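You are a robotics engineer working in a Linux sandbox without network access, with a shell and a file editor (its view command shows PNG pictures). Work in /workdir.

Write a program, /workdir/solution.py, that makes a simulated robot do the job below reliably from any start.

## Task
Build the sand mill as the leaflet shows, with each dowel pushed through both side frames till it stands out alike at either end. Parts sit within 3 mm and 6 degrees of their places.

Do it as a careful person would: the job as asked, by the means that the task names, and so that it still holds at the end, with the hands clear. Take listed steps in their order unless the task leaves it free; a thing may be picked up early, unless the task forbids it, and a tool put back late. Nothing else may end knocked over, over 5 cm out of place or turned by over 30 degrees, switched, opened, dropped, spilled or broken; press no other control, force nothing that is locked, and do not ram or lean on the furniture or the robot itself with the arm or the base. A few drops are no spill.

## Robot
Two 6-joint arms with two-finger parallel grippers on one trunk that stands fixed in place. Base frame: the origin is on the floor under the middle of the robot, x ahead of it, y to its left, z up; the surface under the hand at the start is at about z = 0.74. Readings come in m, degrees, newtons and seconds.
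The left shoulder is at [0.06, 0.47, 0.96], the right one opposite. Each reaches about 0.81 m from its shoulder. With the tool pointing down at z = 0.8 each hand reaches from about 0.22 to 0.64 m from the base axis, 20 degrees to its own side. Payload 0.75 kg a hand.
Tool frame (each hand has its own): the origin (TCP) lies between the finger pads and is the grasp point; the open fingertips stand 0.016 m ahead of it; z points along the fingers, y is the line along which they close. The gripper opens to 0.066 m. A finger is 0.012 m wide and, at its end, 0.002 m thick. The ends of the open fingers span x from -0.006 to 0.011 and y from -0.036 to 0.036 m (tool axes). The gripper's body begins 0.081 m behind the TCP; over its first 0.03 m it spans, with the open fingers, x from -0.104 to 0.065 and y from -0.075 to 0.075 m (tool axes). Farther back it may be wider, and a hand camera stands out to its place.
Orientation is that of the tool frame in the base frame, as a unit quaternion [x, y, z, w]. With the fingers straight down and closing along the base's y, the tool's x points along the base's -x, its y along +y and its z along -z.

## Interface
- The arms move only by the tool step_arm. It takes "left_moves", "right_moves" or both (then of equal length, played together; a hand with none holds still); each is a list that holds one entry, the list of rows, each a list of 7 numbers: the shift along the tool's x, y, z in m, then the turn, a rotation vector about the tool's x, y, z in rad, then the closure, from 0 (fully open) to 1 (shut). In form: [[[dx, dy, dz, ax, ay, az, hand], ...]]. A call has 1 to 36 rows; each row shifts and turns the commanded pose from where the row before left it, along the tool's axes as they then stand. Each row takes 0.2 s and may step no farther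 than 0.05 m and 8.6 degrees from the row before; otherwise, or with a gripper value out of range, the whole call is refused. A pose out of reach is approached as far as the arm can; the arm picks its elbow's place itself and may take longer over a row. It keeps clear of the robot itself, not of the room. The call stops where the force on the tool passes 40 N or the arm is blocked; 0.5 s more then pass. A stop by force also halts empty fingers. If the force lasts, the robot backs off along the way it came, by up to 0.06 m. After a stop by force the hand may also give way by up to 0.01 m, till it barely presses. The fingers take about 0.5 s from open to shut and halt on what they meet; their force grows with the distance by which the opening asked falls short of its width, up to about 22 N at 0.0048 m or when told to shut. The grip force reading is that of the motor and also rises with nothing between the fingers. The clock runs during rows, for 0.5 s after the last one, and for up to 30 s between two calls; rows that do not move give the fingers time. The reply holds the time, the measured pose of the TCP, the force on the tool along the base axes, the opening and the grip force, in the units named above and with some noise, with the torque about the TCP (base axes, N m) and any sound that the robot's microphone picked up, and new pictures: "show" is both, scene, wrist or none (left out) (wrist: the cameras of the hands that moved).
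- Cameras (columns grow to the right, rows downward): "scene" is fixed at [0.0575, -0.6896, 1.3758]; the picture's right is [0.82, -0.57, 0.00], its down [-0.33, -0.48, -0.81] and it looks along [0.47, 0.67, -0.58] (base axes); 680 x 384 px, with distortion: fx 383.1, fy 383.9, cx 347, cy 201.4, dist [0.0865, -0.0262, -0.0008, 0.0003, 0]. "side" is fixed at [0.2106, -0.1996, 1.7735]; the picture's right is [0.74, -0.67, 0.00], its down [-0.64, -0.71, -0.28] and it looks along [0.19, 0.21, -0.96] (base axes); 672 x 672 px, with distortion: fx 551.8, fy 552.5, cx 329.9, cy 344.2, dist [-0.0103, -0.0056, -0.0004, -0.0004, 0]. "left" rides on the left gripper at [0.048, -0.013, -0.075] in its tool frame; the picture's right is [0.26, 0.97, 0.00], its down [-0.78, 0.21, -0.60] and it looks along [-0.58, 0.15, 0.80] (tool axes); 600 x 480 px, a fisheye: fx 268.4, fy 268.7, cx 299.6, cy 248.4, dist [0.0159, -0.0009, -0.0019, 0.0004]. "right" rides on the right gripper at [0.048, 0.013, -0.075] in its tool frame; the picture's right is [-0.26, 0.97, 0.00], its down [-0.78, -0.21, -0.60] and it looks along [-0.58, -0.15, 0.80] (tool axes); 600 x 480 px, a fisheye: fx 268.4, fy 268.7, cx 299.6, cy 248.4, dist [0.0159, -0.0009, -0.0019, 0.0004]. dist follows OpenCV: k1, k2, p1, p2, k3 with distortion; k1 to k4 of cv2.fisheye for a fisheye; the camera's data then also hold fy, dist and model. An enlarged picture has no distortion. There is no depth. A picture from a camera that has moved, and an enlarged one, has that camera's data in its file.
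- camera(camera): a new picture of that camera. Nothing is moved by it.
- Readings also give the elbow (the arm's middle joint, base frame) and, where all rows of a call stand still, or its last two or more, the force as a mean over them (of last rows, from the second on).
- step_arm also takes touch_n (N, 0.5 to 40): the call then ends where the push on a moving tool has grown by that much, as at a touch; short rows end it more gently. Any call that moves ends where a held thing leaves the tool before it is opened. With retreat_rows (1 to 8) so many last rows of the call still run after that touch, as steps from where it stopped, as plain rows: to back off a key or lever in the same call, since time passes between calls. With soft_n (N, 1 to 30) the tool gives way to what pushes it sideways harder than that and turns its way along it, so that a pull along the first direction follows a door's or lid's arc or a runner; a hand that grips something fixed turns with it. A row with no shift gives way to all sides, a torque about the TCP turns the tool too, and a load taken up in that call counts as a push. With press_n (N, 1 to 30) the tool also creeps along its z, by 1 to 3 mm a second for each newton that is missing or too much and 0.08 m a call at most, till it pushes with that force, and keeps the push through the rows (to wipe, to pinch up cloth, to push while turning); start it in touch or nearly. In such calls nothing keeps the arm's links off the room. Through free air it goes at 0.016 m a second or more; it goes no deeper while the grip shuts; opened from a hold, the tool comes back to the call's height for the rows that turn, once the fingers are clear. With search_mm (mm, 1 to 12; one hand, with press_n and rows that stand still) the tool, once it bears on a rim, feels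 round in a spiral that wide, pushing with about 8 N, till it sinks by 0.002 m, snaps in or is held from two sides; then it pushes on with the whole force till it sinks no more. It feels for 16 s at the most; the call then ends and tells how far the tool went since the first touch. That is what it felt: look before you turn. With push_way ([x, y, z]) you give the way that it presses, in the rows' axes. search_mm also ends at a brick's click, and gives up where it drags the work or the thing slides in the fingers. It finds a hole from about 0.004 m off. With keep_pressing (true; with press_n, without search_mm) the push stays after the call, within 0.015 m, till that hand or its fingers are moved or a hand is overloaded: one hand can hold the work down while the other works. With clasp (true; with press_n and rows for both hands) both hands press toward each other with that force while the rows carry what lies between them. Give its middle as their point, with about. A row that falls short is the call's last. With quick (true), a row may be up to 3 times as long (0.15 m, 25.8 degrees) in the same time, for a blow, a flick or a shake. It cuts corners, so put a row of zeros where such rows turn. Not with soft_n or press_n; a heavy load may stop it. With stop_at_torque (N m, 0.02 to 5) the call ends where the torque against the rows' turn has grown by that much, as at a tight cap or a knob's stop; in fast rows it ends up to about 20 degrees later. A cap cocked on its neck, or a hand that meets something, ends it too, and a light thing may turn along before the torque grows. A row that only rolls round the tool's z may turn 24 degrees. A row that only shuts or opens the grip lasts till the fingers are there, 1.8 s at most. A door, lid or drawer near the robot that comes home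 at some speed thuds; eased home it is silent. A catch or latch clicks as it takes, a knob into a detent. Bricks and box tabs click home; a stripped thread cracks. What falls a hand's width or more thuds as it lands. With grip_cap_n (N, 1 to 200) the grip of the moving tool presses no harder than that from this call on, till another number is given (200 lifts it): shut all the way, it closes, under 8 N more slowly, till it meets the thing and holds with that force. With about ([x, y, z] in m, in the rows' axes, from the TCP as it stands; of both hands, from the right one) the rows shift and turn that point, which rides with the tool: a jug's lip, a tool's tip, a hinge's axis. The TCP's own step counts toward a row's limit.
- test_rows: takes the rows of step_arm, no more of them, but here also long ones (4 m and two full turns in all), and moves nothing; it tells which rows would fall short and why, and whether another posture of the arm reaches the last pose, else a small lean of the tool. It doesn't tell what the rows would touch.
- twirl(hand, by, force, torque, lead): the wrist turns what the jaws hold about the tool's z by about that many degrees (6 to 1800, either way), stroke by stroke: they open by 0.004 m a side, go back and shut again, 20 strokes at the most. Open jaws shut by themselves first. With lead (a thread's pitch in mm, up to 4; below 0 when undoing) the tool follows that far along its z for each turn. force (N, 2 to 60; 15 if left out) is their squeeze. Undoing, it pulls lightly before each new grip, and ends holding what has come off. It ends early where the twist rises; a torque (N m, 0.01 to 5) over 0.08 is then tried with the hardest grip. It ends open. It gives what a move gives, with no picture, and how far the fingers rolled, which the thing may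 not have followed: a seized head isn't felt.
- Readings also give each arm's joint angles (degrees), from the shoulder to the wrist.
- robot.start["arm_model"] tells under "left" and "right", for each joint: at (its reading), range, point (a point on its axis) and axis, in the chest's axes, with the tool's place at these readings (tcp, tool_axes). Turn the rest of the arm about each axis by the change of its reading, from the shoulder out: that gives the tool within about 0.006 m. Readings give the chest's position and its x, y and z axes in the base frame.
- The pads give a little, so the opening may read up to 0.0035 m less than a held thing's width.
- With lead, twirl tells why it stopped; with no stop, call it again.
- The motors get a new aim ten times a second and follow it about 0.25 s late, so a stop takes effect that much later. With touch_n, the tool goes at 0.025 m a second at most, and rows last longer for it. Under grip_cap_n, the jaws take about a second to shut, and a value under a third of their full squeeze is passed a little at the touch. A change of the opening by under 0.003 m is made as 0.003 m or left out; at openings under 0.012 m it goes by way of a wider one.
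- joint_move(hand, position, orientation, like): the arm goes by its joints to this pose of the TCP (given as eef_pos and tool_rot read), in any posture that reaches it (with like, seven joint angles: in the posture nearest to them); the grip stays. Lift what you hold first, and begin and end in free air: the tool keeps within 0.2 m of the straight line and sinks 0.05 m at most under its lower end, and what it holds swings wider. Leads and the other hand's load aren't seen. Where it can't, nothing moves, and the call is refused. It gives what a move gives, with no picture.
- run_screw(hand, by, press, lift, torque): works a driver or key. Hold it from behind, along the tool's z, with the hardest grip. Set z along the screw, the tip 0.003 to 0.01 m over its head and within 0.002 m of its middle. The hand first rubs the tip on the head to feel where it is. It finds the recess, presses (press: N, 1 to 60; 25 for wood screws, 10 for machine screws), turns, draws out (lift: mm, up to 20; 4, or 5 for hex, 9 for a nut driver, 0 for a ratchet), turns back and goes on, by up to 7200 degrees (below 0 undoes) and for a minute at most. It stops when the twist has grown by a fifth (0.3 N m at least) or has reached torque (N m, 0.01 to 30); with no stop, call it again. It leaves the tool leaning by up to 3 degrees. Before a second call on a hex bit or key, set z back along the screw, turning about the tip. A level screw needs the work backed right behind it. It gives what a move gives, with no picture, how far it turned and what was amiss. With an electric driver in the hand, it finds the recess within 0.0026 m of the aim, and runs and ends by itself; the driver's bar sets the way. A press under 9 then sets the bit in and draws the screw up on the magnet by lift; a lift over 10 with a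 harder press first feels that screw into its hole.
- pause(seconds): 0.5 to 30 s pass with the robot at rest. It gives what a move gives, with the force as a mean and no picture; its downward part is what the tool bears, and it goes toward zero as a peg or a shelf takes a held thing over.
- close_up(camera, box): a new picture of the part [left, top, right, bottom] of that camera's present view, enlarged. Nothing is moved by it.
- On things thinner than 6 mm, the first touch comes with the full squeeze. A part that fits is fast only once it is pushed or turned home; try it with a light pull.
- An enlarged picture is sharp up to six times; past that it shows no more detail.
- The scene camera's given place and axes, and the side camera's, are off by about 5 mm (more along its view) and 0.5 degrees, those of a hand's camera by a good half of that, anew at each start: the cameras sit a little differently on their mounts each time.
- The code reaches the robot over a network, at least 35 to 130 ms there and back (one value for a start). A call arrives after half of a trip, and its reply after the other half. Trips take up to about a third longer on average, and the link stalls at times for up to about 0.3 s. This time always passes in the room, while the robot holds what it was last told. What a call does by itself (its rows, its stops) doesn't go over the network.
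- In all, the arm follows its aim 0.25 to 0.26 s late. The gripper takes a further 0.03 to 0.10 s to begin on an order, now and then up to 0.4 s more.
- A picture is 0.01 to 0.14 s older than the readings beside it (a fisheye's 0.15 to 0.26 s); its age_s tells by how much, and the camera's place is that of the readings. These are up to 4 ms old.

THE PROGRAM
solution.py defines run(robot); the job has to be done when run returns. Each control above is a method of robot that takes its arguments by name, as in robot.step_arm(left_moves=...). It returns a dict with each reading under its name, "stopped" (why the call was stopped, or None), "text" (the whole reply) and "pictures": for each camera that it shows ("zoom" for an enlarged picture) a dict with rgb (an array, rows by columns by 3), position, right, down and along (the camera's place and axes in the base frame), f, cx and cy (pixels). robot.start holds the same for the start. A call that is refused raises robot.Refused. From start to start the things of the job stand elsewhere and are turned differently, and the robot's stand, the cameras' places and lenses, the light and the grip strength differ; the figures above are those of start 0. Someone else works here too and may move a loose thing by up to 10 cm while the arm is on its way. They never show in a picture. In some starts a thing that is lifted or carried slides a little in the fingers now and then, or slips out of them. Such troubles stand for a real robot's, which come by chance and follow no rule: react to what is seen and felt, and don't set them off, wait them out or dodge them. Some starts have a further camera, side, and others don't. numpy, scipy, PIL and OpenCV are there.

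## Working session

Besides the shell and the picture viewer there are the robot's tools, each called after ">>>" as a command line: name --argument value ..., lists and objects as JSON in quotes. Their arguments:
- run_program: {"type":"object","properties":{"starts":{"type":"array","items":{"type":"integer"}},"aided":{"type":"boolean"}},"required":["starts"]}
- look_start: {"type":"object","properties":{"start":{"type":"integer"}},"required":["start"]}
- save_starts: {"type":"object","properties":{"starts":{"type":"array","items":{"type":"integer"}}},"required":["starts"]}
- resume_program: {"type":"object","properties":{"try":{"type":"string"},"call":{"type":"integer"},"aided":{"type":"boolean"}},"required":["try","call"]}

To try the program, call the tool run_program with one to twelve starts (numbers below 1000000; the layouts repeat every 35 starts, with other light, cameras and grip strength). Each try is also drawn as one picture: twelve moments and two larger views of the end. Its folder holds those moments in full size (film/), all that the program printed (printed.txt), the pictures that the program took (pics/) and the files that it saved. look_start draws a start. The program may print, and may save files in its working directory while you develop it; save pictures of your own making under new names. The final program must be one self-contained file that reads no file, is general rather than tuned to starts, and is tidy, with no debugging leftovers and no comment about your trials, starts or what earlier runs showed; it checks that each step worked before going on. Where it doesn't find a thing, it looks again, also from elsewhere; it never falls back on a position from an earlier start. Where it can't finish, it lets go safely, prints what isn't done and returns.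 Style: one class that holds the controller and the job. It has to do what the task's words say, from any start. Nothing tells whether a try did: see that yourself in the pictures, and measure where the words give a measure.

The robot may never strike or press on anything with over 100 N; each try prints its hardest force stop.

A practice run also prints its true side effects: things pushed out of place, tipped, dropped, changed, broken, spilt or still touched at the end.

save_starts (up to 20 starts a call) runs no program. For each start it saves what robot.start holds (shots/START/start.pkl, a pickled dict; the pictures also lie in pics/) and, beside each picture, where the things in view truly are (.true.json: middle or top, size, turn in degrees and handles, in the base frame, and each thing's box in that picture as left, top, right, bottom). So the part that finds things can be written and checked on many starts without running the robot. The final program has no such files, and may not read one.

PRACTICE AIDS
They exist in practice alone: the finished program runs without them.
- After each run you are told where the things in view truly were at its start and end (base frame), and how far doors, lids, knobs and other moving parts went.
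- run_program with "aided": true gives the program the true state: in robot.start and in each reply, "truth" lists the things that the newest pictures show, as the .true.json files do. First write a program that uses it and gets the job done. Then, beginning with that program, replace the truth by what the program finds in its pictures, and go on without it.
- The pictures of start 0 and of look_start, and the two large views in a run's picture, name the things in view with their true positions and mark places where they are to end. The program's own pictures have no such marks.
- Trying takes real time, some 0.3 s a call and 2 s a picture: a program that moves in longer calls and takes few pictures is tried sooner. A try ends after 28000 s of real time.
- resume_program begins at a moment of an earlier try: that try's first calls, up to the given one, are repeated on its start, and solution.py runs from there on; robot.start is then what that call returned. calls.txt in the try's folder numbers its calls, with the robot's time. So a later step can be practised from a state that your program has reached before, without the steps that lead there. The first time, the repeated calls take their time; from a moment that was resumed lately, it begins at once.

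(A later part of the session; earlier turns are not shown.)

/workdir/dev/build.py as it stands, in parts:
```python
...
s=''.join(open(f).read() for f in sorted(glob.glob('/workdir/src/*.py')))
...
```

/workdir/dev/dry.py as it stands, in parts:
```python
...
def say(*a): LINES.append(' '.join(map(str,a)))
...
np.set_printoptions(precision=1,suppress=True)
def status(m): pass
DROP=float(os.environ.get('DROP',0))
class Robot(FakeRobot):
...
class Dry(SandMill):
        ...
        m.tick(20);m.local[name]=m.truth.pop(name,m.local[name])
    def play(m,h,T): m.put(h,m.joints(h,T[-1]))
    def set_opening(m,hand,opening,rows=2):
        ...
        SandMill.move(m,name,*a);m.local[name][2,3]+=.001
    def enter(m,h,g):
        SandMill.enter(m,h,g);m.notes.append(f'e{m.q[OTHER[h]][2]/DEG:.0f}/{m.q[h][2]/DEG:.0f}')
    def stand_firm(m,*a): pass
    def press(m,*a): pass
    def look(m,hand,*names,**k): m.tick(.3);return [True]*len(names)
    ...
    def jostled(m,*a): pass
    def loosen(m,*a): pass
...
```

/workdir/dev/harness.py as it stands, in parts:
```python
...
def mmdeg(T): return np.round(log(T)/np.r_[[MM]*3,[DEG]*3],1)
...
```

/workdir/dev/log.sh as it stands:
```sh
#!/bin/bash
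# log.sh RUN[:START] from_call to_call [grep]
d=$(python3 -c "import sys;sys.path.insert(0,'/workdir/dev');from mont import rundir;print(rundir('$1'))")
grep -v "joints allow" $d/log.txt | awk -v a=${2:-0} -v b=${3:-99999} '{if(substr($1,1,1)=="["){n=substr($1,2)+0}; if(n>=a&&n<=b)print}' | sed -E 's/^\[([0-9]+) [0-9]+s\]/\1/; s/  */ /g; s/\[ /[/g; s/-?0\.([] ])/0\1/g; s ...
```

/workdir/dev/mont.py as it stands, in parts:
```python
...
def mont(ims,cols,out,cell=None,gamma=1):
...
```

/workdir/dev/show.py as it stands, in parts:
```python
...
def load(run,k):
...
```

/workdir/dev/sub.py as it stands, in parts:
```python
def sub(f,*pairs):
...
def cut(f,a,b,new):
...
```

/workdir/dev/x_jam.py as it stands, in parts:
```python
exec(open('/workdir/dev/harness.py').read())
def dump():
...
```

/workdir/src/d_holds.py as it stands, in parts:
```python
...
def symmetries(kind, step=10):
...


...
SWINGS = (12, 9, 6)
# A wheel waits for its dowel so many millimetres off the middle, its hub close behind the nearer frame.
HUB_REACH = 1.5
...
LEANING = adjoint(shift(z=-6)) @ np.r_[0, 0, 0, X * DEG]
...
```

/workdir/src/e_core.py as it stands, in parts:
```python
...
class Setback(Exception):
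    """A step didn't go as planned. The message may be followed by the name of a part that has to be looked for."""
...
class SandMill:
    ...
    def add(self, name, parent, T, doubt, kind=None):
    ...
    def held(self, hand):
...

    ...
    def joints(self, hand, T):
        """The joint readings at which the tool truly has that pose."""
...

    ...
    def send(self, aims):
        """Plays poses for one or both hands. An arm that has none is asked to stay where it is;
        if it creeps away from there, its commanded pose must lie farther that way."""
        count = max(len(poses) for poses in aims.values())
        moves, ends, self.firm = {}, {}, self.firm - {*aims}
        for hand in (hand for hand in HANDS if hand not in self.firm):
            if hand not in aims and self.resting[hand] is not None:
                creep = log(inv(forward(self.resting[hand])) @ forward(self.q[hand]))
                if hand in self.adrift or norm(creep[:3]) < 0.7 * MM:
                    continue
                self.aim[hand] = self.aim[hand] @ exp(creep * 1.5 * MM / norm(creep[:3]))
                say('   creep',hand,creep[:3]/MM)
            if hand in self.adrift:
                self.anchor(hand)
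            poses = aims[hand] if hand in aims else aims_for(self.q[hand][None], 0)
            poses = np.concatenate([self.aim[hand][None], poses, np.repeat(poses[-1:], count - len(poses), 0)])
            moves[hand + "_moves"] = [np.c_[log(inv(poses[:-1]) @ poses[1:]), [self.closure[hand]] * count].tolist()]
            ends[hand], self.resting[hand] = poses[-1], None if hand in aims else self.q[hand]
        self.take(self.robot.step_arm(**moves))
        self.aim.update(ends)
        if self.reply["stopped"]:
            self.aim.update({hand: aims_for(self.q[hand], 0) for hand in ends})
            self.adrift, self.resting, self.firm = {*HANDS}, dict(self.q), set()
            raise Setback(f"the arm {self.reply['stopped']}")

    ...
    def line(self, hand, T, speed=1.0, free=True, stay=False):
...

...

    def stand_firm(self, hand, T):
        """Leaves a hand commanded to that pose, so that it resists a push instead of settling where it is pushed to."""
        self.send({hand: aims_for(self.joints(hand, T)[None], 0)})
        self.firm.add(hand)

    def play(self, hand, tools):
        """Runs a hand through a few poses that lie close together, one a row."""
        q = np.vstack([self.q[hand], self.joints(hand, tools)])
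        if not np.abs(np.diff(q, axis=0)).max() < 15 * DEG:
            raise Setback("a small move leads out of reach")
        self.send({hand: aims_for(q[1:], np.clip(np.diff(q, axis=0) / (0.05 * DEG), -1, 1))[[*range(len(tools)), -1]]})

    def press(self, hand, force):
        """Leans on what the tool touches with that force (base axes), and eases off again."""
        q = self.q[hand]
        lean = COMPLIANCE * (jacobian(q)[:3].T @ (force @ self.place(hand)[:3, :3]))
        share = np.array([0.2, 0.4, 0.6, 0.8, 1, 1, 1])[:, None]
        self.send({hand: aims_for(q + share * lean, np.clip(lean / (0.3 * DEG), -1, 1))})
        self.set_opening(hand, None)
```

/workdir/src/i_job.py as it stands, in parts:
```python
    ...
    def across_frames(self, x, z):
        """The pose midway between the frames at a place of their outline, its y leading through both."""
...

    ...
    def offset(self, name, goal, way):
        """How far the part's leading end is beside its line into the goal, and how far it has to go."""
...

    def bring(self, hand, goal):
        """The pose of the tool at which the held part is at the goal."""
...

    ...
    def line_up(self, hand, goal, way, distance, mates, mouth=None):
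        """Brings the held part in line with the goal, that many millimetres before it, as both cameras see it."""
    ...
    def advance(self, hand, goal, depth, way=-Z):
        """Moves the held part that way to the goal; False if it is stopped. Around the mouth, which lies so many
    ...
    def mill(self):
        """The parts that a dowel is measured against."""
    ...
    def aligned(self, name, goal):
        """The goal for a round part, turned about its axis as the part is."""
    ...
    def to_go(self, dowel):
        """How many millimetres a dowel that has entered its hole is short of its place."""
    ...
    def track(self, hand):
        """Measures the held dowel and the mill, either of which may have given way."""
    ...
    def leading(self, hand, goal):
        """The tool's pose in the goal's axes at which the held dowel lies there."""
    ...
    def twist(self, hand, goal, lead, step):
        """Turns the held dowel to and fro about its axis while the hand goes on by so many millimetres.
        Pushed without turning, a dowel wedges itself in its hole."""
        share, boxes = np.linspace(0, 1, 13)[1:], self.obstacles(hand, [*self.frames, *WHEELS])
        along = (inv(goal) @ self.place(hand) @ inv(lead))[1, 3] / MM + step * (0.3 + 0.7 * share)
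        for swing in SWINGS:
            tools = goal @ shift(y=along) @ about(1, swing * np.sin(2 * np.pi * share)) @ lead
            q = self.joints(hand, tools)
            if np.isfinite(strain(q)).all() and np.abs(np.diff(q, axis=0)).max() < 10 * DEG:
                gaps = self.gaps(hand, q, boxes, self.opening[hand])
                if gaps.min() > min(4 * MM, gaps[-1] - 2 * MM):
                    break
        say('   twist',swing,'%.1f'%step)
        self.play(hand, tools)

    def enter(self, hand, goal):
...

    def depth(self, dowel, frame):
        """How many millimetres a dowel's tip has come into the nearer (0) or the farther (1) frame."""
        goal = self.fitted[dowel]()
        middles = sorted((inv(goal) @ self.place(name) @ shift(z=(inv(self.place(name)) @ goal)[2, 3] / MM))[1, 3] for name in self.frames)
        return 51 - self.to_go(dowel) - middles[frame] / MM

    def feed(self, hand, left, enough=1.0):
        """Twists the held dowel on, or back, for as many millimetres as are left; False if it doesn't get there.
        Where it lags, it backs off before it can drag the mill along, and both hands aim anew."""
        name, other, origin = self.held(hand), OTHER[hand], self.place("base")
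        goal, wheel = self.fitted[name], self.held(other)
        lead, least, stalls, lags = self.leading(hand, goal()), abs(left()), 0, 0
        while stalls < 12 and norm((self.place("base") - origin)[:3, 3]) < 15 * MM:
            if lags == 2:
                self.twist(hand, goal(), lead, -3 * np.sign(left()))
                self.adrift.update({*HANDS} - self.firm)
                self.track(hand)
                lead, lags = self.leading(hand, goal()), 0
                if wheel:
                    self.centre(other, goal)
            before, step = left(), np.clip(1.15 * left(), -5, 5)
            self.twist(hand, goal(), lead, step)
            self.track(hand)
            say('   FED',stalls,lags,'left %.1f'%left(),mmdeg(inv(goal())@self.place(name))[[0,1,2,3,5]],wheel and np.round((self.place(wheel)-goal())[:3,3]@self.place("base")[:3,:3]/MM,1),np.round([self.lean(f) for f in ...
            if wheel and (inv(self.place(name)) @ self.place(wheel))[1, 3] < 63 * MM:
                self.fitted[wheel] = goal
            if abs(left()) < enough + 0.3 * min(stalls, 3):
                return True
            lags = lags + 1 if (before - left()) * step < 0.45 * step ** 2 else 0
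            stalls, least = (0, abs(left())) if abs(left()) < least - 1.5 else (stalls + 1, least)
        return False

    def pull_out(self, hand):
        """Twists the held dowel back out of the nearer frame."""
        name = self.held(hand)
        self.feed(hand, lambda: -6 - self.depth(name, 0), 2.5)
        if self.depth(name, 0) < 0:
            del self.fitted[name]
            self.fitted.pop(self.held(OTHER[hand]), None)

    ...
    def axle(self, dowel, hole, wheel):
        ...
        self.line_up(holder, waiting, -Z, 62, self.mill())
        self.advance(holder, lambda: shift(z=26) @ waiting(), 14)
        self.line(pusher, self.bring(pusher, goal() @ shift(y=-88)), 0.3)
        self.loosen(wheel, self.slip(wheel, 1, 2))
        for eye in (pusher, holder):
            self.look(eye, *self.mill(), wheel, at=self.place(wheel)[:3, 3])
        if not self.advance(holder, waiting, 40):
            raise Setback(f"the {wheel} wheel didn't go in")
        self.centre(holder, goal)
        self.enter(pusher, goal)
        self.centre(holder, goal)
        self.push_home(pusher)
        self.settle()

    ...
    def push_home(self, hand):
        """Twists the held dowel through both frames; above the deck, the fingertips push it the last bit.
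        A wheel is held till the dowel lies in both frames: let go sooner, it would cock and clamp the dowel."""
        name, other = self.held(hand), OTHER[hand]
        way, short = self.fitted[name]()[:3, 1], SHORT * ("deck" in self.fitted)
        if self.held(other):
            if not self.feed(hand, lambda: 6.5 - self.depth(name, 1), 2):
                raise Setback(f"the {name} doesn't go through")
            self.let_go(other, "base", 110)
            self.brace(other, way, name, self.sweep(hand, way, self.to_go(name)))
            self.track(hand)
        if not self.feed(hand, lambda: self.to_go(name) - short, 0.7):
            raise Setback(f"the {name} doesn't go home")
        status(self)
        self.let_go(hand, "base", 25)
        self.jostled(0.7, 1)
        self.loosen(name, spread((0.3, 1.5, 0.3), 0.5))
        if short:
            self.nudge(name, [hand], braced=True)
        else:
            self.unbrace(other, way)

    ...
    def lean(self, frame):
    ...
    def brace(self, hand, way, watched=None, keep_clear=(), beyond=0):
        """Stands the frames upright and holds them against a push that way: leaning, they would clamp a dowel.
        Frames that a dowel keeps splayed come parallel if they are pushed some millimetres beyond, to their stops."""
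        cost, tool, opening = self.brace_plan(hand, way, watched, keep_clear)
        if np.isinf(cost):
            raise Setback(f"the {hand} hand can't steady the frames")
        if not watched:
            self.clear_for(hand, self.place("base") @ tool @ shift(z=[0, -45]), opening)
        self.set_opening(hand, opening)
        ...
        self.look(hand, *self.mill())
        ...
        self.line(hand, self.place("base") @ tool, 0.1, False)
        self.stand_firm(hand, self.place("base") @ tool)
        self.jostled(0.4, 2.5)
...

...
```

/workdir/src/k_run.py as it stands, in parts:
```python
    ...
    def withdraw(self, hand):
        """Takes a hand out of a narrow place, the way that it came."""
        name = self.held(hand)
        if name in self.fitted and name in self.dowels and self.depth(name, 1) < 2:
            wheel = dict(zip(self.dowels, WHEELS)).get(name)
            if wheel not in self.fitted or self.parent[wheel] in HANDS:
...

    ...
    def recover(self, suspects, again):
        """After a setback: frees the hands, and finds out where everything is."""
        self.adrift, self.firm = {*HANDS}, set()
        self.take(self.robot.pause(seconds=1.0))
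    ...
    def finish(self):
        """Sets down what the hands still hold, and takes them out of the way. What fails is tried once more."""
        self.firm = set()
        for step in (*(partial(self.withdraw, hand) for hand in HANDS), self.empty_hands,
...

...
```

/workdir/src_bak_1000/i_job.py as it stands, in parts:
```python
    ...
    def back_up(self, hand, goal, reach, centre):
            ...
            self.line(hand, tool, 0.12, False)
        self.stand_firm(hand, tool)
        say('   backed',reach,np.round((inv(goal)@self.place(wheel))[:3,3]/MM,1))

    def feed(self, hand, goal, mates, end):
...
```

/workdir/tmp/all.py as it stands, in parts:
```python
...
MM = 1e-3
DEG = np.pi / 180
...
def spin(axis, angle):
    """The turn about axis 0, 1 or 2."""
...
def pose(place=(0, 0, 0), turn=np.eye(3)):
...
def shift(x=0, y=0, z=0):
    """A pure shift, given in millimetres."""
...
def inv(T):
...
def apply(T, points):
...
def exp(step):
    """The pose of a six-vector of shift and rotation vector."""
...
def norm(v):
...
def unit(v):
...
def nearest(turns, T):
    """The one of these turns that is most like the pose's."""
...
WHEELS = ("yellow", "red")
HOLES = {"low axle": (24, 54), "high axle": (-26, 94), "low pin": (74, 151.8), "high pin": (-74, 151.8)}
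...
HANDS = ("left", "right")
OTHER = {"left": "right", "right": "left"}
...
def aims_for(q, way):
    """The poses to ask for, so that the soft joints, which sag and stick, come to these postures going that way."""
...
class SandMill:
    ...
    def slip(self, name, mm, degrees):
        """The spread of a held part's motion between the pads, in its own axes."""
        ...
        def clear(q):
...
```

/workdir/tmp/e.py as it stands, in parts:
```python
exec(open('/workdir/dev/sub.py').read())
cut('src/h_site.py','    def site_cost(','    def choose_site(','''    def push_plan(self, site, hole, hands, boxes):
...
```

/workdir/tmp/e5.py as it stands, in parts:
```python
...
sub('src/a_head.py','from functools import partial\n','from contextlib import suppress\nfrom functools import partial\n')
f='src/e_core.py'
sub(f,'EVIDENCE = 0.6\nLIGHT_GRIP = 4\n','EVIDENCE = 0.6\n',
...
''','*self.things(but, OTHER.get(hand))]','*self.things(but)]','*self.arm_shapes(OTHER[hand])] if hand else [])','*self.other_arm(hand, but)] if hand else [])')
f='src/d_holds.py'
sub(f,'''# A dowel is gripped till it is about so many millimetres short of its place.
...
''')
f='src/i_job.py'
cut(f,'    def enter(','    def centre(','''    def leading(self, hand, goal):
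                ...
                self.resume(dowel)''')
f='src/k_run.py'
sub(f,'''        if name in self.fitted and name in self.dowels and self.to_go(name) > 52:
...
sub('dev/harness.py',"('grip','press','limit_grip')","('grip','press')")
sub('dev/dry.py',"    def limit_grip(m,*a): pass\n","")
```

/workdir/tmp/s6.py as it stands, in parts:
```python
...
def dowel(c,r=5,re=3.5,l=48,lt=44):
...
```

```bash
cd /workdir && cat > tmp/e9.py <<'E'
exec(open('/workdir/dev/sub.py').read())
sub('src/e_core.py',
 'self.adrift, self.firm = {*HANDS}, set()','self.adrift, self.firm, self.surplus = {*HANDS}, {}, {}',
 'moves, ends, self.firm = {}, {}, self.firm - {*aims}','moves, ends, self.firm = {}, {}, {hand: T for hand, T in self.firm.items() if hand not in aims}',
 '{*HANDS}, dict(self.q), set()','{*HANDS}, dict(self.q), {}')
cut('src/e_core.py','    def stand_firm(','    def press(','''    def stand_firm(self, hand, T):
        """Leaves a hand commanded to that pose on the base, so that it resists a push instead of settling where it is pushed to."""
        self.send({hand: aims_for(self.joints(hand, self.place("base") @ T)[None], 0)})
        self.firm[hand] = T

    def play(self, hand, tools, way):
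        """Runs a hand through a few poses that lie close together, one a row, pushing that way against a hand that
        stands firm. An arm gives way most at its waist, so that its push turns sideways and jams the work. Each
        is therefore commanded beyond its poses, round the waist, outward and upward, by what it has fallen short of."""
        wanted, firm = {other: self.place("base") @ T[None] for other, T in self.firm.items()} | {hand: tools}, self.firm
        aims, axes = {}, {}
        for name, poses in wanted.items():
            out = unit((poses[-1, :3, 3] - self.shoulder[name]) * [1, 1, 0])
            axes[name] = np.array([np.cross(Z, out) * np.sign(np.cross(Z, out) @ way) * (1 if name == hand else -1), out, Z])
            beyond = self.surplus.setdefault(name, np.array([1.5, 0, 0.7]) * (name == hand))
            q = np.vstack([self.q[name], self.joints(name, pose(beyond * MM @ axes[name]) @ poses)])
            if not np.abs(np.diff(q, axis=0)).max() < 15 * DEG:
                raise Setback("a small move leads out of reach")
            aims[name] = aims_for(q[1:], np.clip(np.diff(q, axis=0) / (0.05 * DEG), -1, 1) * (name == hand))[[*range(len(poses)), -1]]
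        self.send(aims)
        self.firm = firm
        for name, poses in wanted.items():
            miss = axes[name] @ (poses[-1] - self.place(name))[:3, 3] / MM
            gain = np.array([1, 0.7 * (name != hand), 0.7])
            self.surplus[name] = np.clip(self.surplus[name] * [0.8, 1, 1] + gain * (miss - miss.clip(-0.5, [0, 0.5, 0])), -3, [8, 3, 4])
            say('   surplus',name,miss,self.surplus[name])

''')
sub('src/k_run.py','self.adrift, self.firm = {*HANDS}, set()','self.adrift, self.firm = {*HANDS}, {}','self.firm = set()','self.firm = {}')
sub('src/d_holds.py','# A wheel waits for its dowel','''# Through a wheel a dowel is led downhill by so many degrees, on its way in and on its way out.
SLOPE_IN, SLOPE_OUT = 0.7, -1.2
# A wheel waits for its dowel''')
sub('src/i_job.py','        self.play(hand, tools)\n','        self.play(hand, tools, np.sign(step) * goal[:3, 1])\n',
 'self.stand_firm(hand, self.place("base") @ tool)','self.stand_firm(hand, tool)',
 '''        self.centre(holder, goal)
        self.enter(pusher, goal)
        self.centre(holder, goal)
''','''        self.centre(holder, goal, SLOPE_IN)
        self.enter(pusher, goal, SLOPE_IN)
''','lambda: 6.5 - self.depth(name, 1), 2)','lambda: 6.5 - self.depth(name, 1), 2, SLOPE_IN)',
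 'lambda: -6 - self.depth(name, 0), 2.5)','lambda: -6 - self.depth(name, 0), 2.5, SLOPE_OUT)')
cut('src/i_job.py','    def enter(','    def depth(','''    def course(self, goal, slope):
        """The line along which a dowel is led to its goal: a little high, since the frames lift easily, and downhill
        by so many degrees, since a frame that leans with the push then clamps it less."""
        hole, turn = apply(goal, -25 * MM * Y), exp(np.r_[0, 0, 0, slope * DEG * np.cross(Z, goal[:3, 1])])
        return pose(hole + (0.3 + 0.35 * abs(slope)) * MM * Z) @ turn @ pose(-hole) @ goal

    def enter(self, hand, goal, slope=0):
        """Brings the held dowel's tip into the hole of the nearer frame."""
        name, way = self.held(hand), goal()[:3, 1]

        def course():
            return self.course(goal(), slope)

        for _ in range(5):
            self.adrift.add(hand)
            self.surplus.clear()
            self.line_up(hand, course, way, 81, self.mill(), apply(goal(), -0.028 * Y))
            self.advance(hand, lambda: course() @ shift(y=-75.5), 0.5, way)
            self.twist(hand, course(), self.leading(hand, course()), self.offset(name, course(), way)[1] - 71)
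            self.track(hand)
            aside, left = self.offset(name, goal(), way)
            say('   ENTERED',aside,left,np.round([self.lean(f) for f in self.frames],1),mmdeg(self.place('base'))[[0,1,5]])
            if aside < 2.5 and left < 73.5:
                self.fitted[name] = goal
                return
        raise Setback(f"the {name} doesn't find its hole")

    def centre(self, hand, goal, slope):
        """Holds a wheel on its dowel's course, its hub close behind the nearer frame: leaning with the push, that
        frame would clamp the dowel."""
        wheel, way = self.held(hand), goal()[:3, 1]
        self.loosen(wheel, self.slip(wheel, 0.2, 1))
        self.look(hand, *self.mill(), wheel)
        along = (self.place("base") - goal())[:3, 3] @ way - HUB_REACH * MM
        place = pose(along * way + 0.2 * MM * Z) @ self.aligned(wheel, self.course(goal(), slope))
        for tolerance in np.arange(0.6, 1.2, 0.05):
            off = np.abs((place - self.place(wheel))[:3, 3] @ self.place("base")[:3, :3] * [1, 0.7, 1]).max()
            if off < tolerance * MM and self.resting[hand] is not None:
                break
            self.line(hand, self.bring(hand, place), 0.12, wheel not in self.fitted, True)
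        self.post = inv(self.place("base")) @ pose((place - self.place(wheel))[:3, 3]) @ self.place(hand)
        say('   centred',round(tolerance,2),mmdeg(inv(self.place("base"))@self.place(wheel)@inv(place)@pose(place[:3,3],self.place("base")[:3,:3]))[3:],(self.place(wheel)-place)[:3,3]@self.place("base")[:3,:3]/MM)
        return self.post

'''.replace('self.post = ','post = ').replace('return self.post','return post'))
cut('src/i_job.py','    def feed(','    def pull_out(','''    def feed(self, hand, left, enough, slope=0):
        """Twists the held dowel on, or back, for as many millimetres as are left; False if it doesn't get there.
        Where it lags, it backs off before it can drag the mill along, and the hands aim anew."""
        name, other, origin = self.held(hand), OTHER[hand], self.place("base")
        goal, wheel = self.fitted[name], self.held(other)
        lead, least, stalls, lags = self.leading(hand, goal()), abs(left()), 0, 0
        while stalls < 12 and norm((self.place("base") - origin)[:3, 3]) < 25 * MM:
            if lags == 3:
                self.surplus.clear()
                self.twist(hand, self.course(goal(), slope), lead, -3 * np.sign(left()))
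                self.surplus.clear()
                if wheel:
                    del self.firm[other]
                self.adrift.update({*HANDS} - {*self.firm})
                self.track(hand)
                lead, lags = self.leading(hand, goal()), 0
            if wheel and other not in self.firm:
                self.stand_firm(other, self.centre(other, goal, slope))
            before, step = left(), np.clip(1.15 * left(), -5, 5)
            self.twist(hand, self.course(goal(), slope), lead, step)
            self.track(hand)
            fed(self,hand,stalls,lags,left())
            if wheel and (inv(self.place(name)) @ self.place(wheel))[1, 3] < 63 * MM:
                self.fitted[wheel] = goal
            if abs(left()) < enough + 0.3 * min(stalls, 3):
                return True
            lags = lags + 1 if (before - left()) * step < 0.45 * step ** 2 else 0
            stalls, least = (0, abs(left())) if abs(left()) < least - 1.5 else (stalls + 1, least)
        return False

''')
sub('src/i_job.py','''        name = self.held(hand)
        self.feed(hand, lambda: -6''','''        name = self.held(hand)
        self.surplus.clear()
        self.feed(hand, lambda: -6''',
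 '''        self.stand_firm(hand, tool)
''','''        self.stand_firm(hand, tool)
        self.surplus.pop(hand, None)
''')
sub('dev/dry.py','def play(m,h,T)','def play(m,h,T,w)','def status(m): pass','def status(m): pass\ndef fed(*a): pass','def enter(m,h,g):\n        SandMill.enter(m,h,g)','def enter(m,h,g,*a):\n        SandMill.enter(m,h,g,*a)','def stand_firm(m,*a): pass','def stand_firm(m,h,T): m.firm[h]=T')
open('dev/harness.py','a').write('''
def fed(m,hand,stalls,lags,left):
    name,wheel=m.held(hand),m.held(OTHER[hand]);G=m.fitted[name]();w=G[:3,1];s=np.cross(w,Z);s*=np.sign(s[0]);A=np.array([s,w,Z]);D=m.place(name)
    f=lambda v:'['+' '.join('%.1f'%x for x in v)+']'
    near=sorted(m.frames,key=lambda n:m.place(n)[:3,3]@w);sg=np.sign(w@m.place('base')[:3,1])
    say('   FED',stalls,lags,'left %.1f'%left,'d',f(A@(D-G)[:3,3]/MM),f((A@D[:3,1])[::2]/DEG),'w',wheel and f(A@(m.place(wheel)-G)[:3,3]/MM),'l',f([m.lean(n)*sg for n in near]),'b',f(mmdeg(m.place('base'))[[0,1,5]]),'s',*[f(m.surplus[h]) for h in (hand,OTHER[hand]) if h in m.surplus])
''')
E
python3 tmp/e9.py && cat > tmp/pre.py <<'E'
h=OTHER[m.holder];d,w=m.held(h),m.held(m.holder)
SPY.n=CALL
hole=('low axle','high axle')[WHEELS.index(w)]
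def target(): return m.across_frames(*HOLES[hole])
roll=nearest(symmetries('dowel',5),inv(target())@m.place(d))
goal=lambda: target()@roll
m.fitted={k:(goal if k==d else (lambda k=k:m.place(k))) for k in m.fitted if k!=w}
m.lens={k:m.robot.camera(camera=k)['pictures'][k] for k in HANDS};m.resting=dict(m.q);m.firm={};m.surplus={};m.adrift=set()
S=pickle.load(open(SRC+'/servo.pkl','rb'))
for k in HANDS: m.aim[k]=aims_for(m.q[k],0)
m.adrift={*HANDS}
B=m.place('base');m.local['base']=pose(np.r_[BASE[0]*MM,BASE[1]*MM,B[2,3]],spin(2,(BASE[2]-np.degrees(np.arctan2(B[1,0],B[0,0])))*DEG)@B[:3,:3])
for f in m.frames: m.local[f]=m.local[f]@exp(m.lean(f)*LEANING)
m.jostled(1.5,1);m.loosen(w,m.slip(w,1,2));m.look(m.holder,*m.mill(),w);m.track(h);m.track(h)
fed(m,h,0,0,m.to_go(d))
E
cat > tmp/exp.py <<'E'
CALL,SRC,BASE=620,'/workdir/runs/058_start83',(377.2,96,1.2)
exec(open('/workdir/tmp/pre.py').read())
n=SPY.n;m.push_home(h);print('home',SPY.n-n,m.to_go(d),np.round([m.lean(f) for f in m.frames],1))
E
echo /workdir/runs/058_start83/state_758_axle.pkl > tmp/resume.txt; python3 dev/build.py dev/x_jam.py; export OMP_NUM_THREADS=1 OPENBLAS_NUM_THREADS=1; timeout 200 python3 dev/dry.py 13 | cut -c1-300
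```

```text
2861 lines
13 ok l [370  90   0] t992 laden726 risk888 cpu61 BASE aside:yellow >ye91 >do95 e75/100 aside:red >do125 e84/110 >de155 >do178 e95/88 >do99 e65/116
```

>>> resume_program --try "058_start83" --call 620 --aided true

```text
start 83: the program ran to its end; ended at 1241 s after 278 calls; force stops 0; side effects: none; picture: runs/059_start83/film.png
truly, at the start (base frame, m): mill base middle [0.55, 0.104, 0.749], turned -64.0 degrees; catch tray middle [0.356, 0.36, 0.753], turned -54.0 degrees; side frame middle [0.541, 0.398, 0.836], turned -90.0 degrees; side frame middle [0.487, 0.398, 0.836], turned -90.0 degrees; paddle wheel middle [0.349, -0.323, 0.768], turned 47.0 degrees; paddle wheel middle [0.476, -0.216, 0.772], turned -90.0 degrees; dowel middle [0.358, -0.048, 0.755], turned -87.0 degrees; dowel middle [0.361, -0.092, 0.755], turned -87.0 degrees; dowel middle [0.364, -0.136, 0.755], turned -87.0 degrees; dowel middle [0.366, -0.18, 0.755], turned -87.0 degrees; top deck middle [0.658, -0.143, 0.755], turned -118.0 degrees; sand hopper middle [0.304, 0.482, 0.762], turned 166.0 degrees; sand sieve middle [0.66, 0.311, 0.75], turned 2.0 degrees; dowel rest middle [0.362, -0.114, 0.748], turned -87.0 degrees; frame rack middle [0.514, 0.398, 0.749], turned -90.0 degrees; wheel cradle middle [0.476, -0.167, 0.745], turned -90.0 degrees
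truly, at the end (base frame, m): mill base middle [0.395, 0.094, 0.749], turned 8.0 degrees; catch tray middle [0.395, 0.094, 0.759], turned -172.0 degrees; side frame middle [0.398, 0.07, 0.836], turned 8.0 degrees; side frame middle [0.391, 0.119, 0.836], turned 8.0 degrees; paddle wheel middle [0.418, 0.099, 0.811], turned 8.0 degrees; paddle wheel middle [0.368, 0.092, 0.851], turned -172.0 degrees; dowel middle [0.418, 0.099, 0.812], turned -172.0 degrees; dowel middle [0.369, 0.09, 0.852], turned -172.0 degrees; dowel middle [0.364, -0.137, 0.755], turned -87.0 degrees; dowel middle [0.366, -0.181, 0.755], turned -87.0 degrees; top deck middle [0.658, -0.143, 0.755], turned -118.0 degrees; sand hopper middle [0.304, 0.482, 0.762], turned 166.0 degrees; sand sieve middle [0.66, 0.311, 0.75], turned 2.0 degrees; dowel rest middle [0.362, -0.114, 0.748], turned -87.0 degrees; wheel cradle middle [0.476, -0.167, 0.745], turned -90.0 degrees; deck rest middle [0.658, -0.143, 0.746], turned -118.0 degrees
home 271 1.0108699319227379 [0.2 0.1]
```

```bash
cd /workdir; W=175 dev/log.sh 059:83 0 99999 "FED|SETBACK|braced|centred" | head -70
```

```text
627 FED 0 0 left 72.5 d [-0.4 -72.5 0.6] [0.7 -0.4] w [1.4 -1.4 0.9] l [0.3 0.1] b [377.3 95.1 1.1] s
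630 centred 0.65 [0 0 0.1] [0.52 0.66 0.01]
635 FED 0 0 left 51.8 d [0.3 -71.9 1.1] [0.2 -1.1] w [1.9 -1.2 0.5] l [2.2 1.7] b [378.1 94.6 1.5] s [3.3 0.0 1.0] [3.7 0.0 0.0]
638 FED 1 1 left 49.7 d [0.3 -70.3 1.1] [0.2 0.1] w [0.8 -0.3 0.7] l [2.7 1.6] b [378.3 94.7 1.6] s [4.9 0.0 1.6] [6.3 1.7 0.0]
641 FED 0 2 left 47.8 d [-0.8 -68.6 0.5] [1.5 -0.5] w [1.4 -0.4 2.4] l [1.6 0.3] b [378.8 96.3 2.9] s [7.1 0.0 2.0] [8.0 2.5 -1.3]
652 centred 0.85 [0 -0.1 0.1] [0.47 -0.34 -0.52]
656 FED 0 0 left 51.3 d [-0.2 -70.2 0.8] [0.3 -1.9] w [1.5 -1.8 0.2] l [1.1 1.9] b [379.4 96.1 3.3] s [2.4 0.0 0.7] [2.1 0.0 0.2]
659 FED 1 1 left 49.9 d [-0.4 -69.2 0.7] [1.0 -1.0] w [1.8 -1.9 0.2] l [2.3 2.8] b [380.1 95.2 3.9] s [4.4 0.0 1.4] [5.0 0.1 0.5]
662 FED 2 2 left 48.6 d [0.4 -68.1 0.3] [-0.1 -0.3] w [1.5 -1.8 0.3] l [2.7 3.0] b [380.8 95.6 4.3] s [6.5 0.0 2.5] [8.0 1.2 0.7]
672 centred 0.8 [0.1 0.1 0 ] [-0.01 0.87 0.04]
676 FED 3 0 left 47.2 d [-0.1 -67.2 1.0] [0.8 -1.2] w [0.2 -1.1 0.3] l [2.1 1.7] b [381.5 94.9 4.7] s [3.8 0.0 0.7] [2.2 0.5 0.0]
679 FED 4 1 left 44.4 d [1.5 -64.5 0.6] [-0.2 -1.2] w [1.7 -0.1 2.2] l [2.0 1.5] b [381.8 95.1 4.8] s [6.0 0.0 1.0] [5.4 1.7 -1.0]
682 FED 0 0 left 43.2 d [1.0 -63.4 0.5] [0.3 -1.0] w [1.6 -0.2 1.7] l [1.9 1.4] b [382.3 95.0 5.1] s [8.0 0.0 1.9] [7.7 2.4 -1.6]
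685 FED 1 1 left 40.8 d [0.2 -61.1 0.2] [1.3 -0.4] w [1.7 -0.5 2.1] l [1.6 0.9] b [382.8 95.5 5.9] s [8.0 0.0 2.7] [8.0 3.0 -2.4]
688 FED 0 0 left 38.6 d [0.1 -59.3 0.6] [0.9 -0.9] w [0.7 -0.2 1.2] l [1.9 0.7] b [383.6 95.2 6.5] s [8.0 0.0 2.7] [8.0 3.0 -2.9]
691 FED 0 1 left 36.0 d [-0.4 -56.8 0.6] [1.9 -0.9] w [0.8 0.1 1.1] l [1.8 0.6] b [384.6 93.8 7.5] s [8.0 0.0 2.7] [8.0 3.0 -3.0]
694 FED 0 0 left 35.1 d [0.7 -55.2 -0.5] [0.5 0.9] w [1.1 -0.0 0.8] l [0.6 0.3] b [385.5 93.5 7.7] s [8.0 0.0 3.7] [8.0 3.0 -3.0]
697 FED 1 1 left 34.9 d [1.1 -54.9 -0.1] [0.4 -0.1] w [1.9 -0.9 1.1] l [0.6 0.2] b [385.4 94.0 7.8] s [8.0 0.0 3.7] [8.0 3.0 -3.0]
700 FED 2 2 left 33.9 d [1.4 -53.9 -0.1] [0.2 -0.4] w [2.1 -1.0 1.1] l [0.7 0.3] b [386.0 93.9 7.7] s [8.0 0.0 3.8] [8.0 2.7 -3.0]
711 centred 0.85 [-0.2 0 -0.2] [-0.73 -1.07 0.33]
715 FED 0 0 left 35.2 d [0.0 -54.1 0.4] [0.1 -0.7] w [0.4 -0.9 -0.6] l [0.3 1.2] b [386.3 93.8 7.7] s [3.2 0.0 1.3] [1.3 0.1 0.9]
718 FED 1 1 left 34.0 d [0.4 -53.3 0.5] [-0.0 -0.9] w [0.7 -0.2 -0.2] l [1.0 1.4] b [386.7 94.0 7.7] s [5.3 0.0 2.0] [3.5 1.3 1.5]
721 FED 2 2 left 32.4 d [0.9 -52.0 0.4] [-0.0 -0.9] w [1.1 -0.3 0.8] l [1.5 1.6] b [387.0 93.8 8.0] s [7.6 0.0 2.7] [5.5 2.1 1.5]
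730 centred 0.75 [0 0 -0.1] [-0.7 0.72 0.42]
734 FED 3 0 left 32.7 d [0.8 -51.6 0.5] [0.2 -1.0] w [1.6 -0.2 0.8] l [0.9 1.8] b [387.5 94.0 8.2] s [4.0 0.0 0.7] [3.6 0.5 -0.2]
737 FED 4 1 left 32.4 d [1.0 -51.4 -0.1] [-0.1 0.2] w [1.5 -0.8 0.8] l [1.6 2.4] b [388.3 93.9 8.2] s [7.1 0.0 1.7] [6.3 1.3 -0.2]
740 FED 5 2 left 32.1 d [1.7 -51.1 -0.2] [-0.4 -0.1] w [2.4 -1.4 1.9] l [1.6 2.4] b [388.0 94.3 8.1] s [8.0 0.0 2.4] [8.0 2.3 -0.8]
747 centred 0.65 [-0.1 0 -0.2] [-0.39 -0.2 0.59]
751 FED 0 0 left 31.3 d [1.8 -49.6 0.0] [-0.4 -0.8] w [2.5 -0.6 1.0] l [-0.2 1.5] b [388.3 94.5 8.3] s [5.0 0.0 1.3] [3.2 0.0 -0.0]
754 FED 1 1 left 30.9 d [1.4 -49.1 0.2] [-0.1 -0.9] w [2.2 -0.5 1.0] l [0.0 1.7] b [388.5 94.5 8.2] s [8.0 0.0 1.6] [5.3 0.0 -0.0]
757 FED 2 2 left 30.3 d [1.3 -48.3 0.1] [0.2 -0.7] w [2.3 -0.6 1.1] l [0.4 2.3] b [388.8 94.9 8.2] s [8.0 0.0 1.9] [7.9 0.5 -0.0]
765 centred 0.7 [-0.1 0 -0.1] [-0.33 -0.16 0.44]
769 FED 0 0 left 29.6 d [1.2 -48.3 0.7] [0.1 -2.2] w [2.4 -0.6 1.0] l [0.2 1.4] b [388.8 94.8 8.1] s [4.4 0.0 0.7] [3.5 0.0 -0.0]
772 FED 1 1 left 29.1 d [0.8 -48.0 0.0] [0.1 -0.3] w [1.4 -0.9 0.9] l [1.0 1.9] b [389.3 94.8 8.4] s [7.1 0.0 1.8] [5.7 0.3 -0.1]
775 FED 2 2 left 29.4 d [1.5 -48.1 0.3] [-0.5 -1.3] w [2.5 -1.5 2.1] l [1.5 2.7] b [389.1 95.0 8.3] s [8.0 0.0 2.1] [7.7 1.1 -0.8]
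783 centred 0.7 [-0.1 0 -0.1] [0.04 -0.3 0.62]
787 FED 3 0 left 28.6 d [0.6 -47.2 0.2] [0.3 -0.7] w [1.4 -0.8 0.8] l [0.0 1.2] b [389.4 95.0 8.3] s [4.1 0.0 1.3] [2.4 0.0 0.0]
790 FED 0 1 left 28.2 d [0.8 -46.9 0.4] [0.3 -1.4] w [1.9 -0.9 0.9] l [0.9 2.1] b [389.8 94.8 8.5] s [6.3 0.0 1.3] [4.9 0.4 0.0]
793 FED 1 2 left 28.6 d [1.5 -47.1 0.2] [-0.5 -1.1] w [2.4 -1.8 2.5] l [1.3 2.8] b [389.0 95.1 8.3] s [8.0 0.0 1.4] [6.6 1.4 -1.0]
800 centred 0.65 [-0.1 0 0.1] [-0.23 0 -0.34]
804 FED 2 0 left 27.2 d [1.4 -45.2 0.6] [0.4 -2.7] w [2.7 -0.6 0.3] l [-0.3 1.7] b [389.2 95.5 8.4] s [3.9 0.0 0.4] [3.7 0.0 0.2]
807 FED 3 1 left 26.6 d [1.2 -44.3 -0.1] [0.3 -0.3] w [2.1 -0.4 0.2] l [0.3 2.6] b [390.4 95.4 8.5] s [6.8 0.0 1.6] [7.0 0.2 0.5]
810 FED 0 2 left 25.7 d [1.3 -43.3 0.3] [0.3 -1.8] w [2.3 -0.3 0.7] l [0.6 3.1] b [390.5 95.4 8.6] s [8.0 0.0 1.8] [8.0 1.3 0.7]
822 centred 0.9 [0.1 -0.1 0.1] [0.69 0.66 0.12]
826 FED 1 0 left 24.1 d [0.7 -43.3 0.5] [0.5 -2.0] w [1.7 -0.6 0.4] l [0.8 1.5] b [391.1 95.7 8.8] s [3.8 0.0 0.7] [3.2 0.4 0.1]
829 FED 0 1 left 23.8 d [0.7 -42.9 0.2] [0.2 -1.0] w [1.7 -0.9 0.7] l [2.0 2.8] b [392.1 95.4 8.9] s [6.2 0.0 1.2] [6.2 1.2 0.1]
832 FED 1 2 left 23.0 d [0.7 -41.9 0.1] [0.2 -0.6] w [1.4 -0.7 1.5] l [2.0 2.9] b [392.6 95.6 9.1] s [8.0 0.0 2.0] [8.0 2.8 -0.4]
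844 centred 0.9 [0 -0.2 0.1] [0.86 0.28 -0.29]
848 FED 2 0 left 15.0 d [-0.2 -33.8 0.3] [0.5 -1.9] w [0.5 -0.8 0.2] l [-0.5 0.6] b [392.7 95.3 9.0] s [0.5 0.0 0.8] [0.5 0.0 0.3]
851 FED 0 0 left 9.9 d [-0.1 -28.6 0.1] [0.3 -2.1] w [0.3 -0.9 0.5] l [-0.6 0.5] b [392.8 95.3 8.9] s [0.4 0.0 1.0] [0.8 0.0 0.4]
854 FED 0 0 left 5.1 d [-0.5 -23.6 -0.0] [-0.5 -1.6] w [0.5 -1.1 0.6] l [-0.4 0.9] b [392.6 95.0 8.8] s [0.3 0.0 1.2] [1.0 0.0 0.4]
857 FED 0 0 left 4.7 d [-0.1 -20.8 -0.2] [0.0 -2.4] w [0.1 -3.7 0.7] l [-0.7 3.6] b [392.5 95.0 8.7] s [0.2 0.0 1.4] [0.8 0.0 0.4]
860 FED 1 1 left 1.5 d [-0.2 -16.0 0.2] [-0.0 -0.5] w [-0.0 -4.4 0.6] l [-2.0 4.1] b [392.8 96.3 8.0] s [0.2 0.0 1.4] [1.1 0.0 0.4]
870 braced [-0.2 1.6 0.3 0.1 -0.1 0 ] lean [(-0.4), (-2.0)]
875 FED 0 0 left 10.7 d [-0.4 -10.7 0.1] [0.4 -0.5] w None l [-1.0 -0.8] b [392.9 97.3 7.8] s [0.1 0.0 2.1] [-0.6 -1.1 1.5]
878 FED 0 0 left 7.6 d [-0.3 -7.6 0.1] [0.2 -0.9] w None l [-0.5 -0.4] b [392.5 97.3 7.9] s [0.1 0.0 2.8] [-0.0 -2.3 2.4]
881 FED 0 0 left 4.9 d [-0.2 -4.9 0.1] [0.1 -0.6] w None l [0.2 0.3] b [392.5 97.4 7.9] s [0.8 0.0 3.3] [0.6 -2.3 3.0]
884 FED 0 0 left 1.8 d [-0.1 -1.8 0.2] [0.3 -0.9] w None l [-0.4 -0.1] b [392.6 97.6 7.8] s [1.7 0.0 3.3] [0.9 -1.9 3.1]
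887 FED 0 0 left 0.7 d [-0.1 -0.7 0.1] [0.2 -1.0] w None l [-0.3 -0.0] b [392.3 97.5 7.8] s [1.3 0.0 3.3] [0.7 -1.9 3.4]
890 FED 1 0 left 1.1 d [-0.1 -1.1 0.1] [0.4 -1.1] w None l [-0.5 -0.1] b [391.9 97.6 7.7] s [1.0 0.0 3.3] [0.6 -1.1 3.8]
893 FED 2 1 left 1.0 d [-0.0 -1.0 0.1] [0.5 -1.1] w None l [0.1 0.2] b [391.7 97.7 7.7] s [0.8 0.0 3.3] [0.5 -0.9 3.9]
```

```bash
cd /workdir && cat dev/mont.py | head -40; W=120 dev/log.sh 059:83 632 641 | head -40
```

```text
import sys,cv2,numpy as np,glob
def mont(ims,cols,out,cell=None,gamma=1):
    ims=[cv2.imread(i) if isinstance(i,str) else i for i in ims]
    if cell: ims=[cv2.resize(i,None,fx=cell/max(i.shape[:2]),fy=cell/max(i.shape[:2]),interpolation=cv2.INTER_AREA if cell<max(i.shape[:2]) else cv2.INTER_CUBIC) for i in ims]
    h=max(i.shape[0] for i in ims);w=max(i.shape[1] for i in ims)
    W=np.zeros((h*-(-len(ims)//cols),w*cols,3),np.uint8)
    for k,i in enumerate(ims): W[k//cols*h:k//cols*h+i.shape[0],k%cols*w:k%cols*w+i.shape[1]]=i
    if gamma!=1: W=(255*(W/255.)**gamma).astype(np.uint8)
    cv2.imwrite(out,W)
def rundir(a):
    n,*s=a.split(':');return glob.glob(f'/workdir/runs/{int(n):03d}_start{s[0] if s else "*"}')[0]
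if __name__=='__main__':
    run=rundir(sys.argv[1])
    al=[f for f in sorted(glob.glob(f'{run}/pics/*.png')) if '/000_' not in f];fs=[al[int(n)] for n in sys.argv[2].split(',')]
    mont(fs,int(sys.argv[3]),'/workdir/tmp/a.png',int(sys.argv[4]) if len(sys.argv)>4 else None,float(sys.argv[5]) if len(sys.argv)>5 else 1)
633 surplus left [3.73 0.51 0.02] [3.73 0.01 0.01]
633 surplus right [2.09 0.74 0.49] [3.29 0 1.04]
634 m24 p9 l base 0.67/0.44 n42 s2 [0.1 -0.5 0 0 0 0.4]
634 m25 p9 l frame 1 0.62/0.41 n129 s3 [0.7 0.3 0.2 -1.5 0 0 ]
634 m26 p9 l frame 2 0.75/0.60 n175 s3 [0.2 -0.1 -0.3 -0.8 0 0 ]
634 m27 p9 l dowel 3 0.75/0.57 n42 s1 [-0.1 -0.3 0.2 0 0.1 0.4]
635 m28 p10 r base 0.75/0.56 n51 s0 [-0.1 -0.1 -0.1 0 0 0.1]
635 m29 p10 r frame 1 0.63/0.41 n75 s1 [0.1 -0.1 0.1 0.1 0 0 ]
635 m30 p10 r frame 2 0.83/0.73 n350 s1 [0.1 0 -0.1 0.1 0 0 ]
635 m31 p10 r dowel 3 0.93/0.89 n86 s0 [0 0.2 0 -0.1 0 0 ]
635 FED 0 0 left 51.8 d [0.3 -71.9 1.1] [0.2 -1.1] w [1.9 -1.2 0.5] l [2.2 1.7] b [378.1 94.6 1.5] s [3.3 0.0 1.0] [3.7 
635 twist 12 5.0
636 surplus left [3.32 2.97 -0.18] [6.31 1.74 0.01]
636 surplus right [2.23 2.32 0.83] [4.86 0 1.62]
637 m32 p11 l base 0.68/0.66 n42 s0 [0 0 0 0 0 0.2]
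637 m33 p11 l frame 1 0.69/0.35 n135 s0 [0.2 0.1 0.1 0.1 0 -0.1]
637 m34 p11 l frame 2 0.72/0.60 n175 s2 [-0.1 -0.1 -0.2 -0.6 -0.1 0 ]
637 m35 p11 l dowel 3 0.94/0.92 n44 s0 [-0.4 0.2 0.2 0.6 -0.1 0.7]
638 m36 p12 r base 0.76/0.60 n49 s3 [0.2 0.2 0.1 0 -0.1 0.2]
638 m37 p12 r frame 1 0.65/0.40 n74 s1 [0.1 -0.1 0.1 0.1 0 0 ]
638 m38 p12 r frame 2 0.87/0.78 n353 s1 [-0.1 0 0 0 -0.1 0.1]
638 m39 p12 r dowel 3 0.92/0.89 n84 s0 [-0.2 0 0.3 0.5 0 0.2]
638 FED 1 1 left 49.7 d [0.3 -70.3 1.1] [0.2 0.1] w [0.8 -0.3 0.7] l [2.7 1.6] b [378.3 94.7 1.6] s [4.9 0.0 1.6] [6.3 1
638 twist 12 5.0
639 surplus left [3.51 1.6 -2.4 ] [8. 2.51 -1.32]
639 surplus right [3.23 2.56 0.51] [7.12 0 1.98]
640 m40 p13 l base 0.48/0.30 n64 s20 [0 2. 0 0 0 1.1]
640 m41 p13 l frame 1 0.58/0.30 n133 s3 [-0.1 0.1 0.1 1.5 0 0.1]
640 m42 p13 l frame 2 0.74/0.60 n173 s16 [0.5 -0.1 0.7 0.1 0.3 0.2]
640 m43 p13 l dowel 3 0.94/0.92 n40 s1 [-0.4 -0.1 0.1 0.1 -0.1 -0.1]
641 m44 p14 r base 0.78/0.63 n51 s2 [-0.5 0.1 -0.1 0 0.1 0.1]
641 m45 p14 r frame 1 0.69/0.49 n72 s1 [-0.1 -0.1 0.1 0.1 -0.1 0 ]
641 m46 p14 r frame 2 0.88/0.82 n372 s22 [0.2 0.1 0.5 -0.2 0.4 0 ]
641 m47 p14 r dowel 3 0.86/0.78 n84 s0 [0 -0.1 0.1 0.2 0 0.1]
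641 FED 0 2 left 47.8 d [-0.8 -68.6 0.5] [1.5 -0.5] w [1.4 -0.4 2.4] l [1.6 0.3] b [378.8 96.3 2.9] s [7.1 0.0 2.0] [8.0
641 twist 12 -3.0
```

```bash
cd /workdir && ls runs/059_start83/pics | head -30 | tr '\n' ' '; python3 - <<'E'
import sys;sys.path.insert(0,'dev')
from mont import *
al=[f for f in sorted(glob.glob('/workdir/runs/059_start83/pics/*.png')) if '/000_' not in f]
print(al[8:12])
a,b=[cv2.imread(al[k]) for k in (10,11)]
mont([a,b],2,'/workdir/tmp/a.png',800,0.7)
E
```

```text
671_left.json 671_left.png 672_right.json 672_right.png 673_left.json 673_left.png 674_left.json 674_left.png 675_right.json 675_right.png 676_left.json 676_left.png 677_right.json 677_right.png 678_left.json 678_left.png 684_left.json 684_left.png 685_right.json 685_right.png 687_left.json 687_left.png 688_right.json 688_right.png 690_left.json 690_left.png 691_right.json 691_right.png 693_left.json 693_left.png ['/workdir/runs/059_start83/pics/684_left.png', '/workdir/runs/059_start83/pics/685_right.png', '/workdir/runs/059_start83/pics/687_left.png', '/workdir/runs/059_start83/pics/688_right.png']
```

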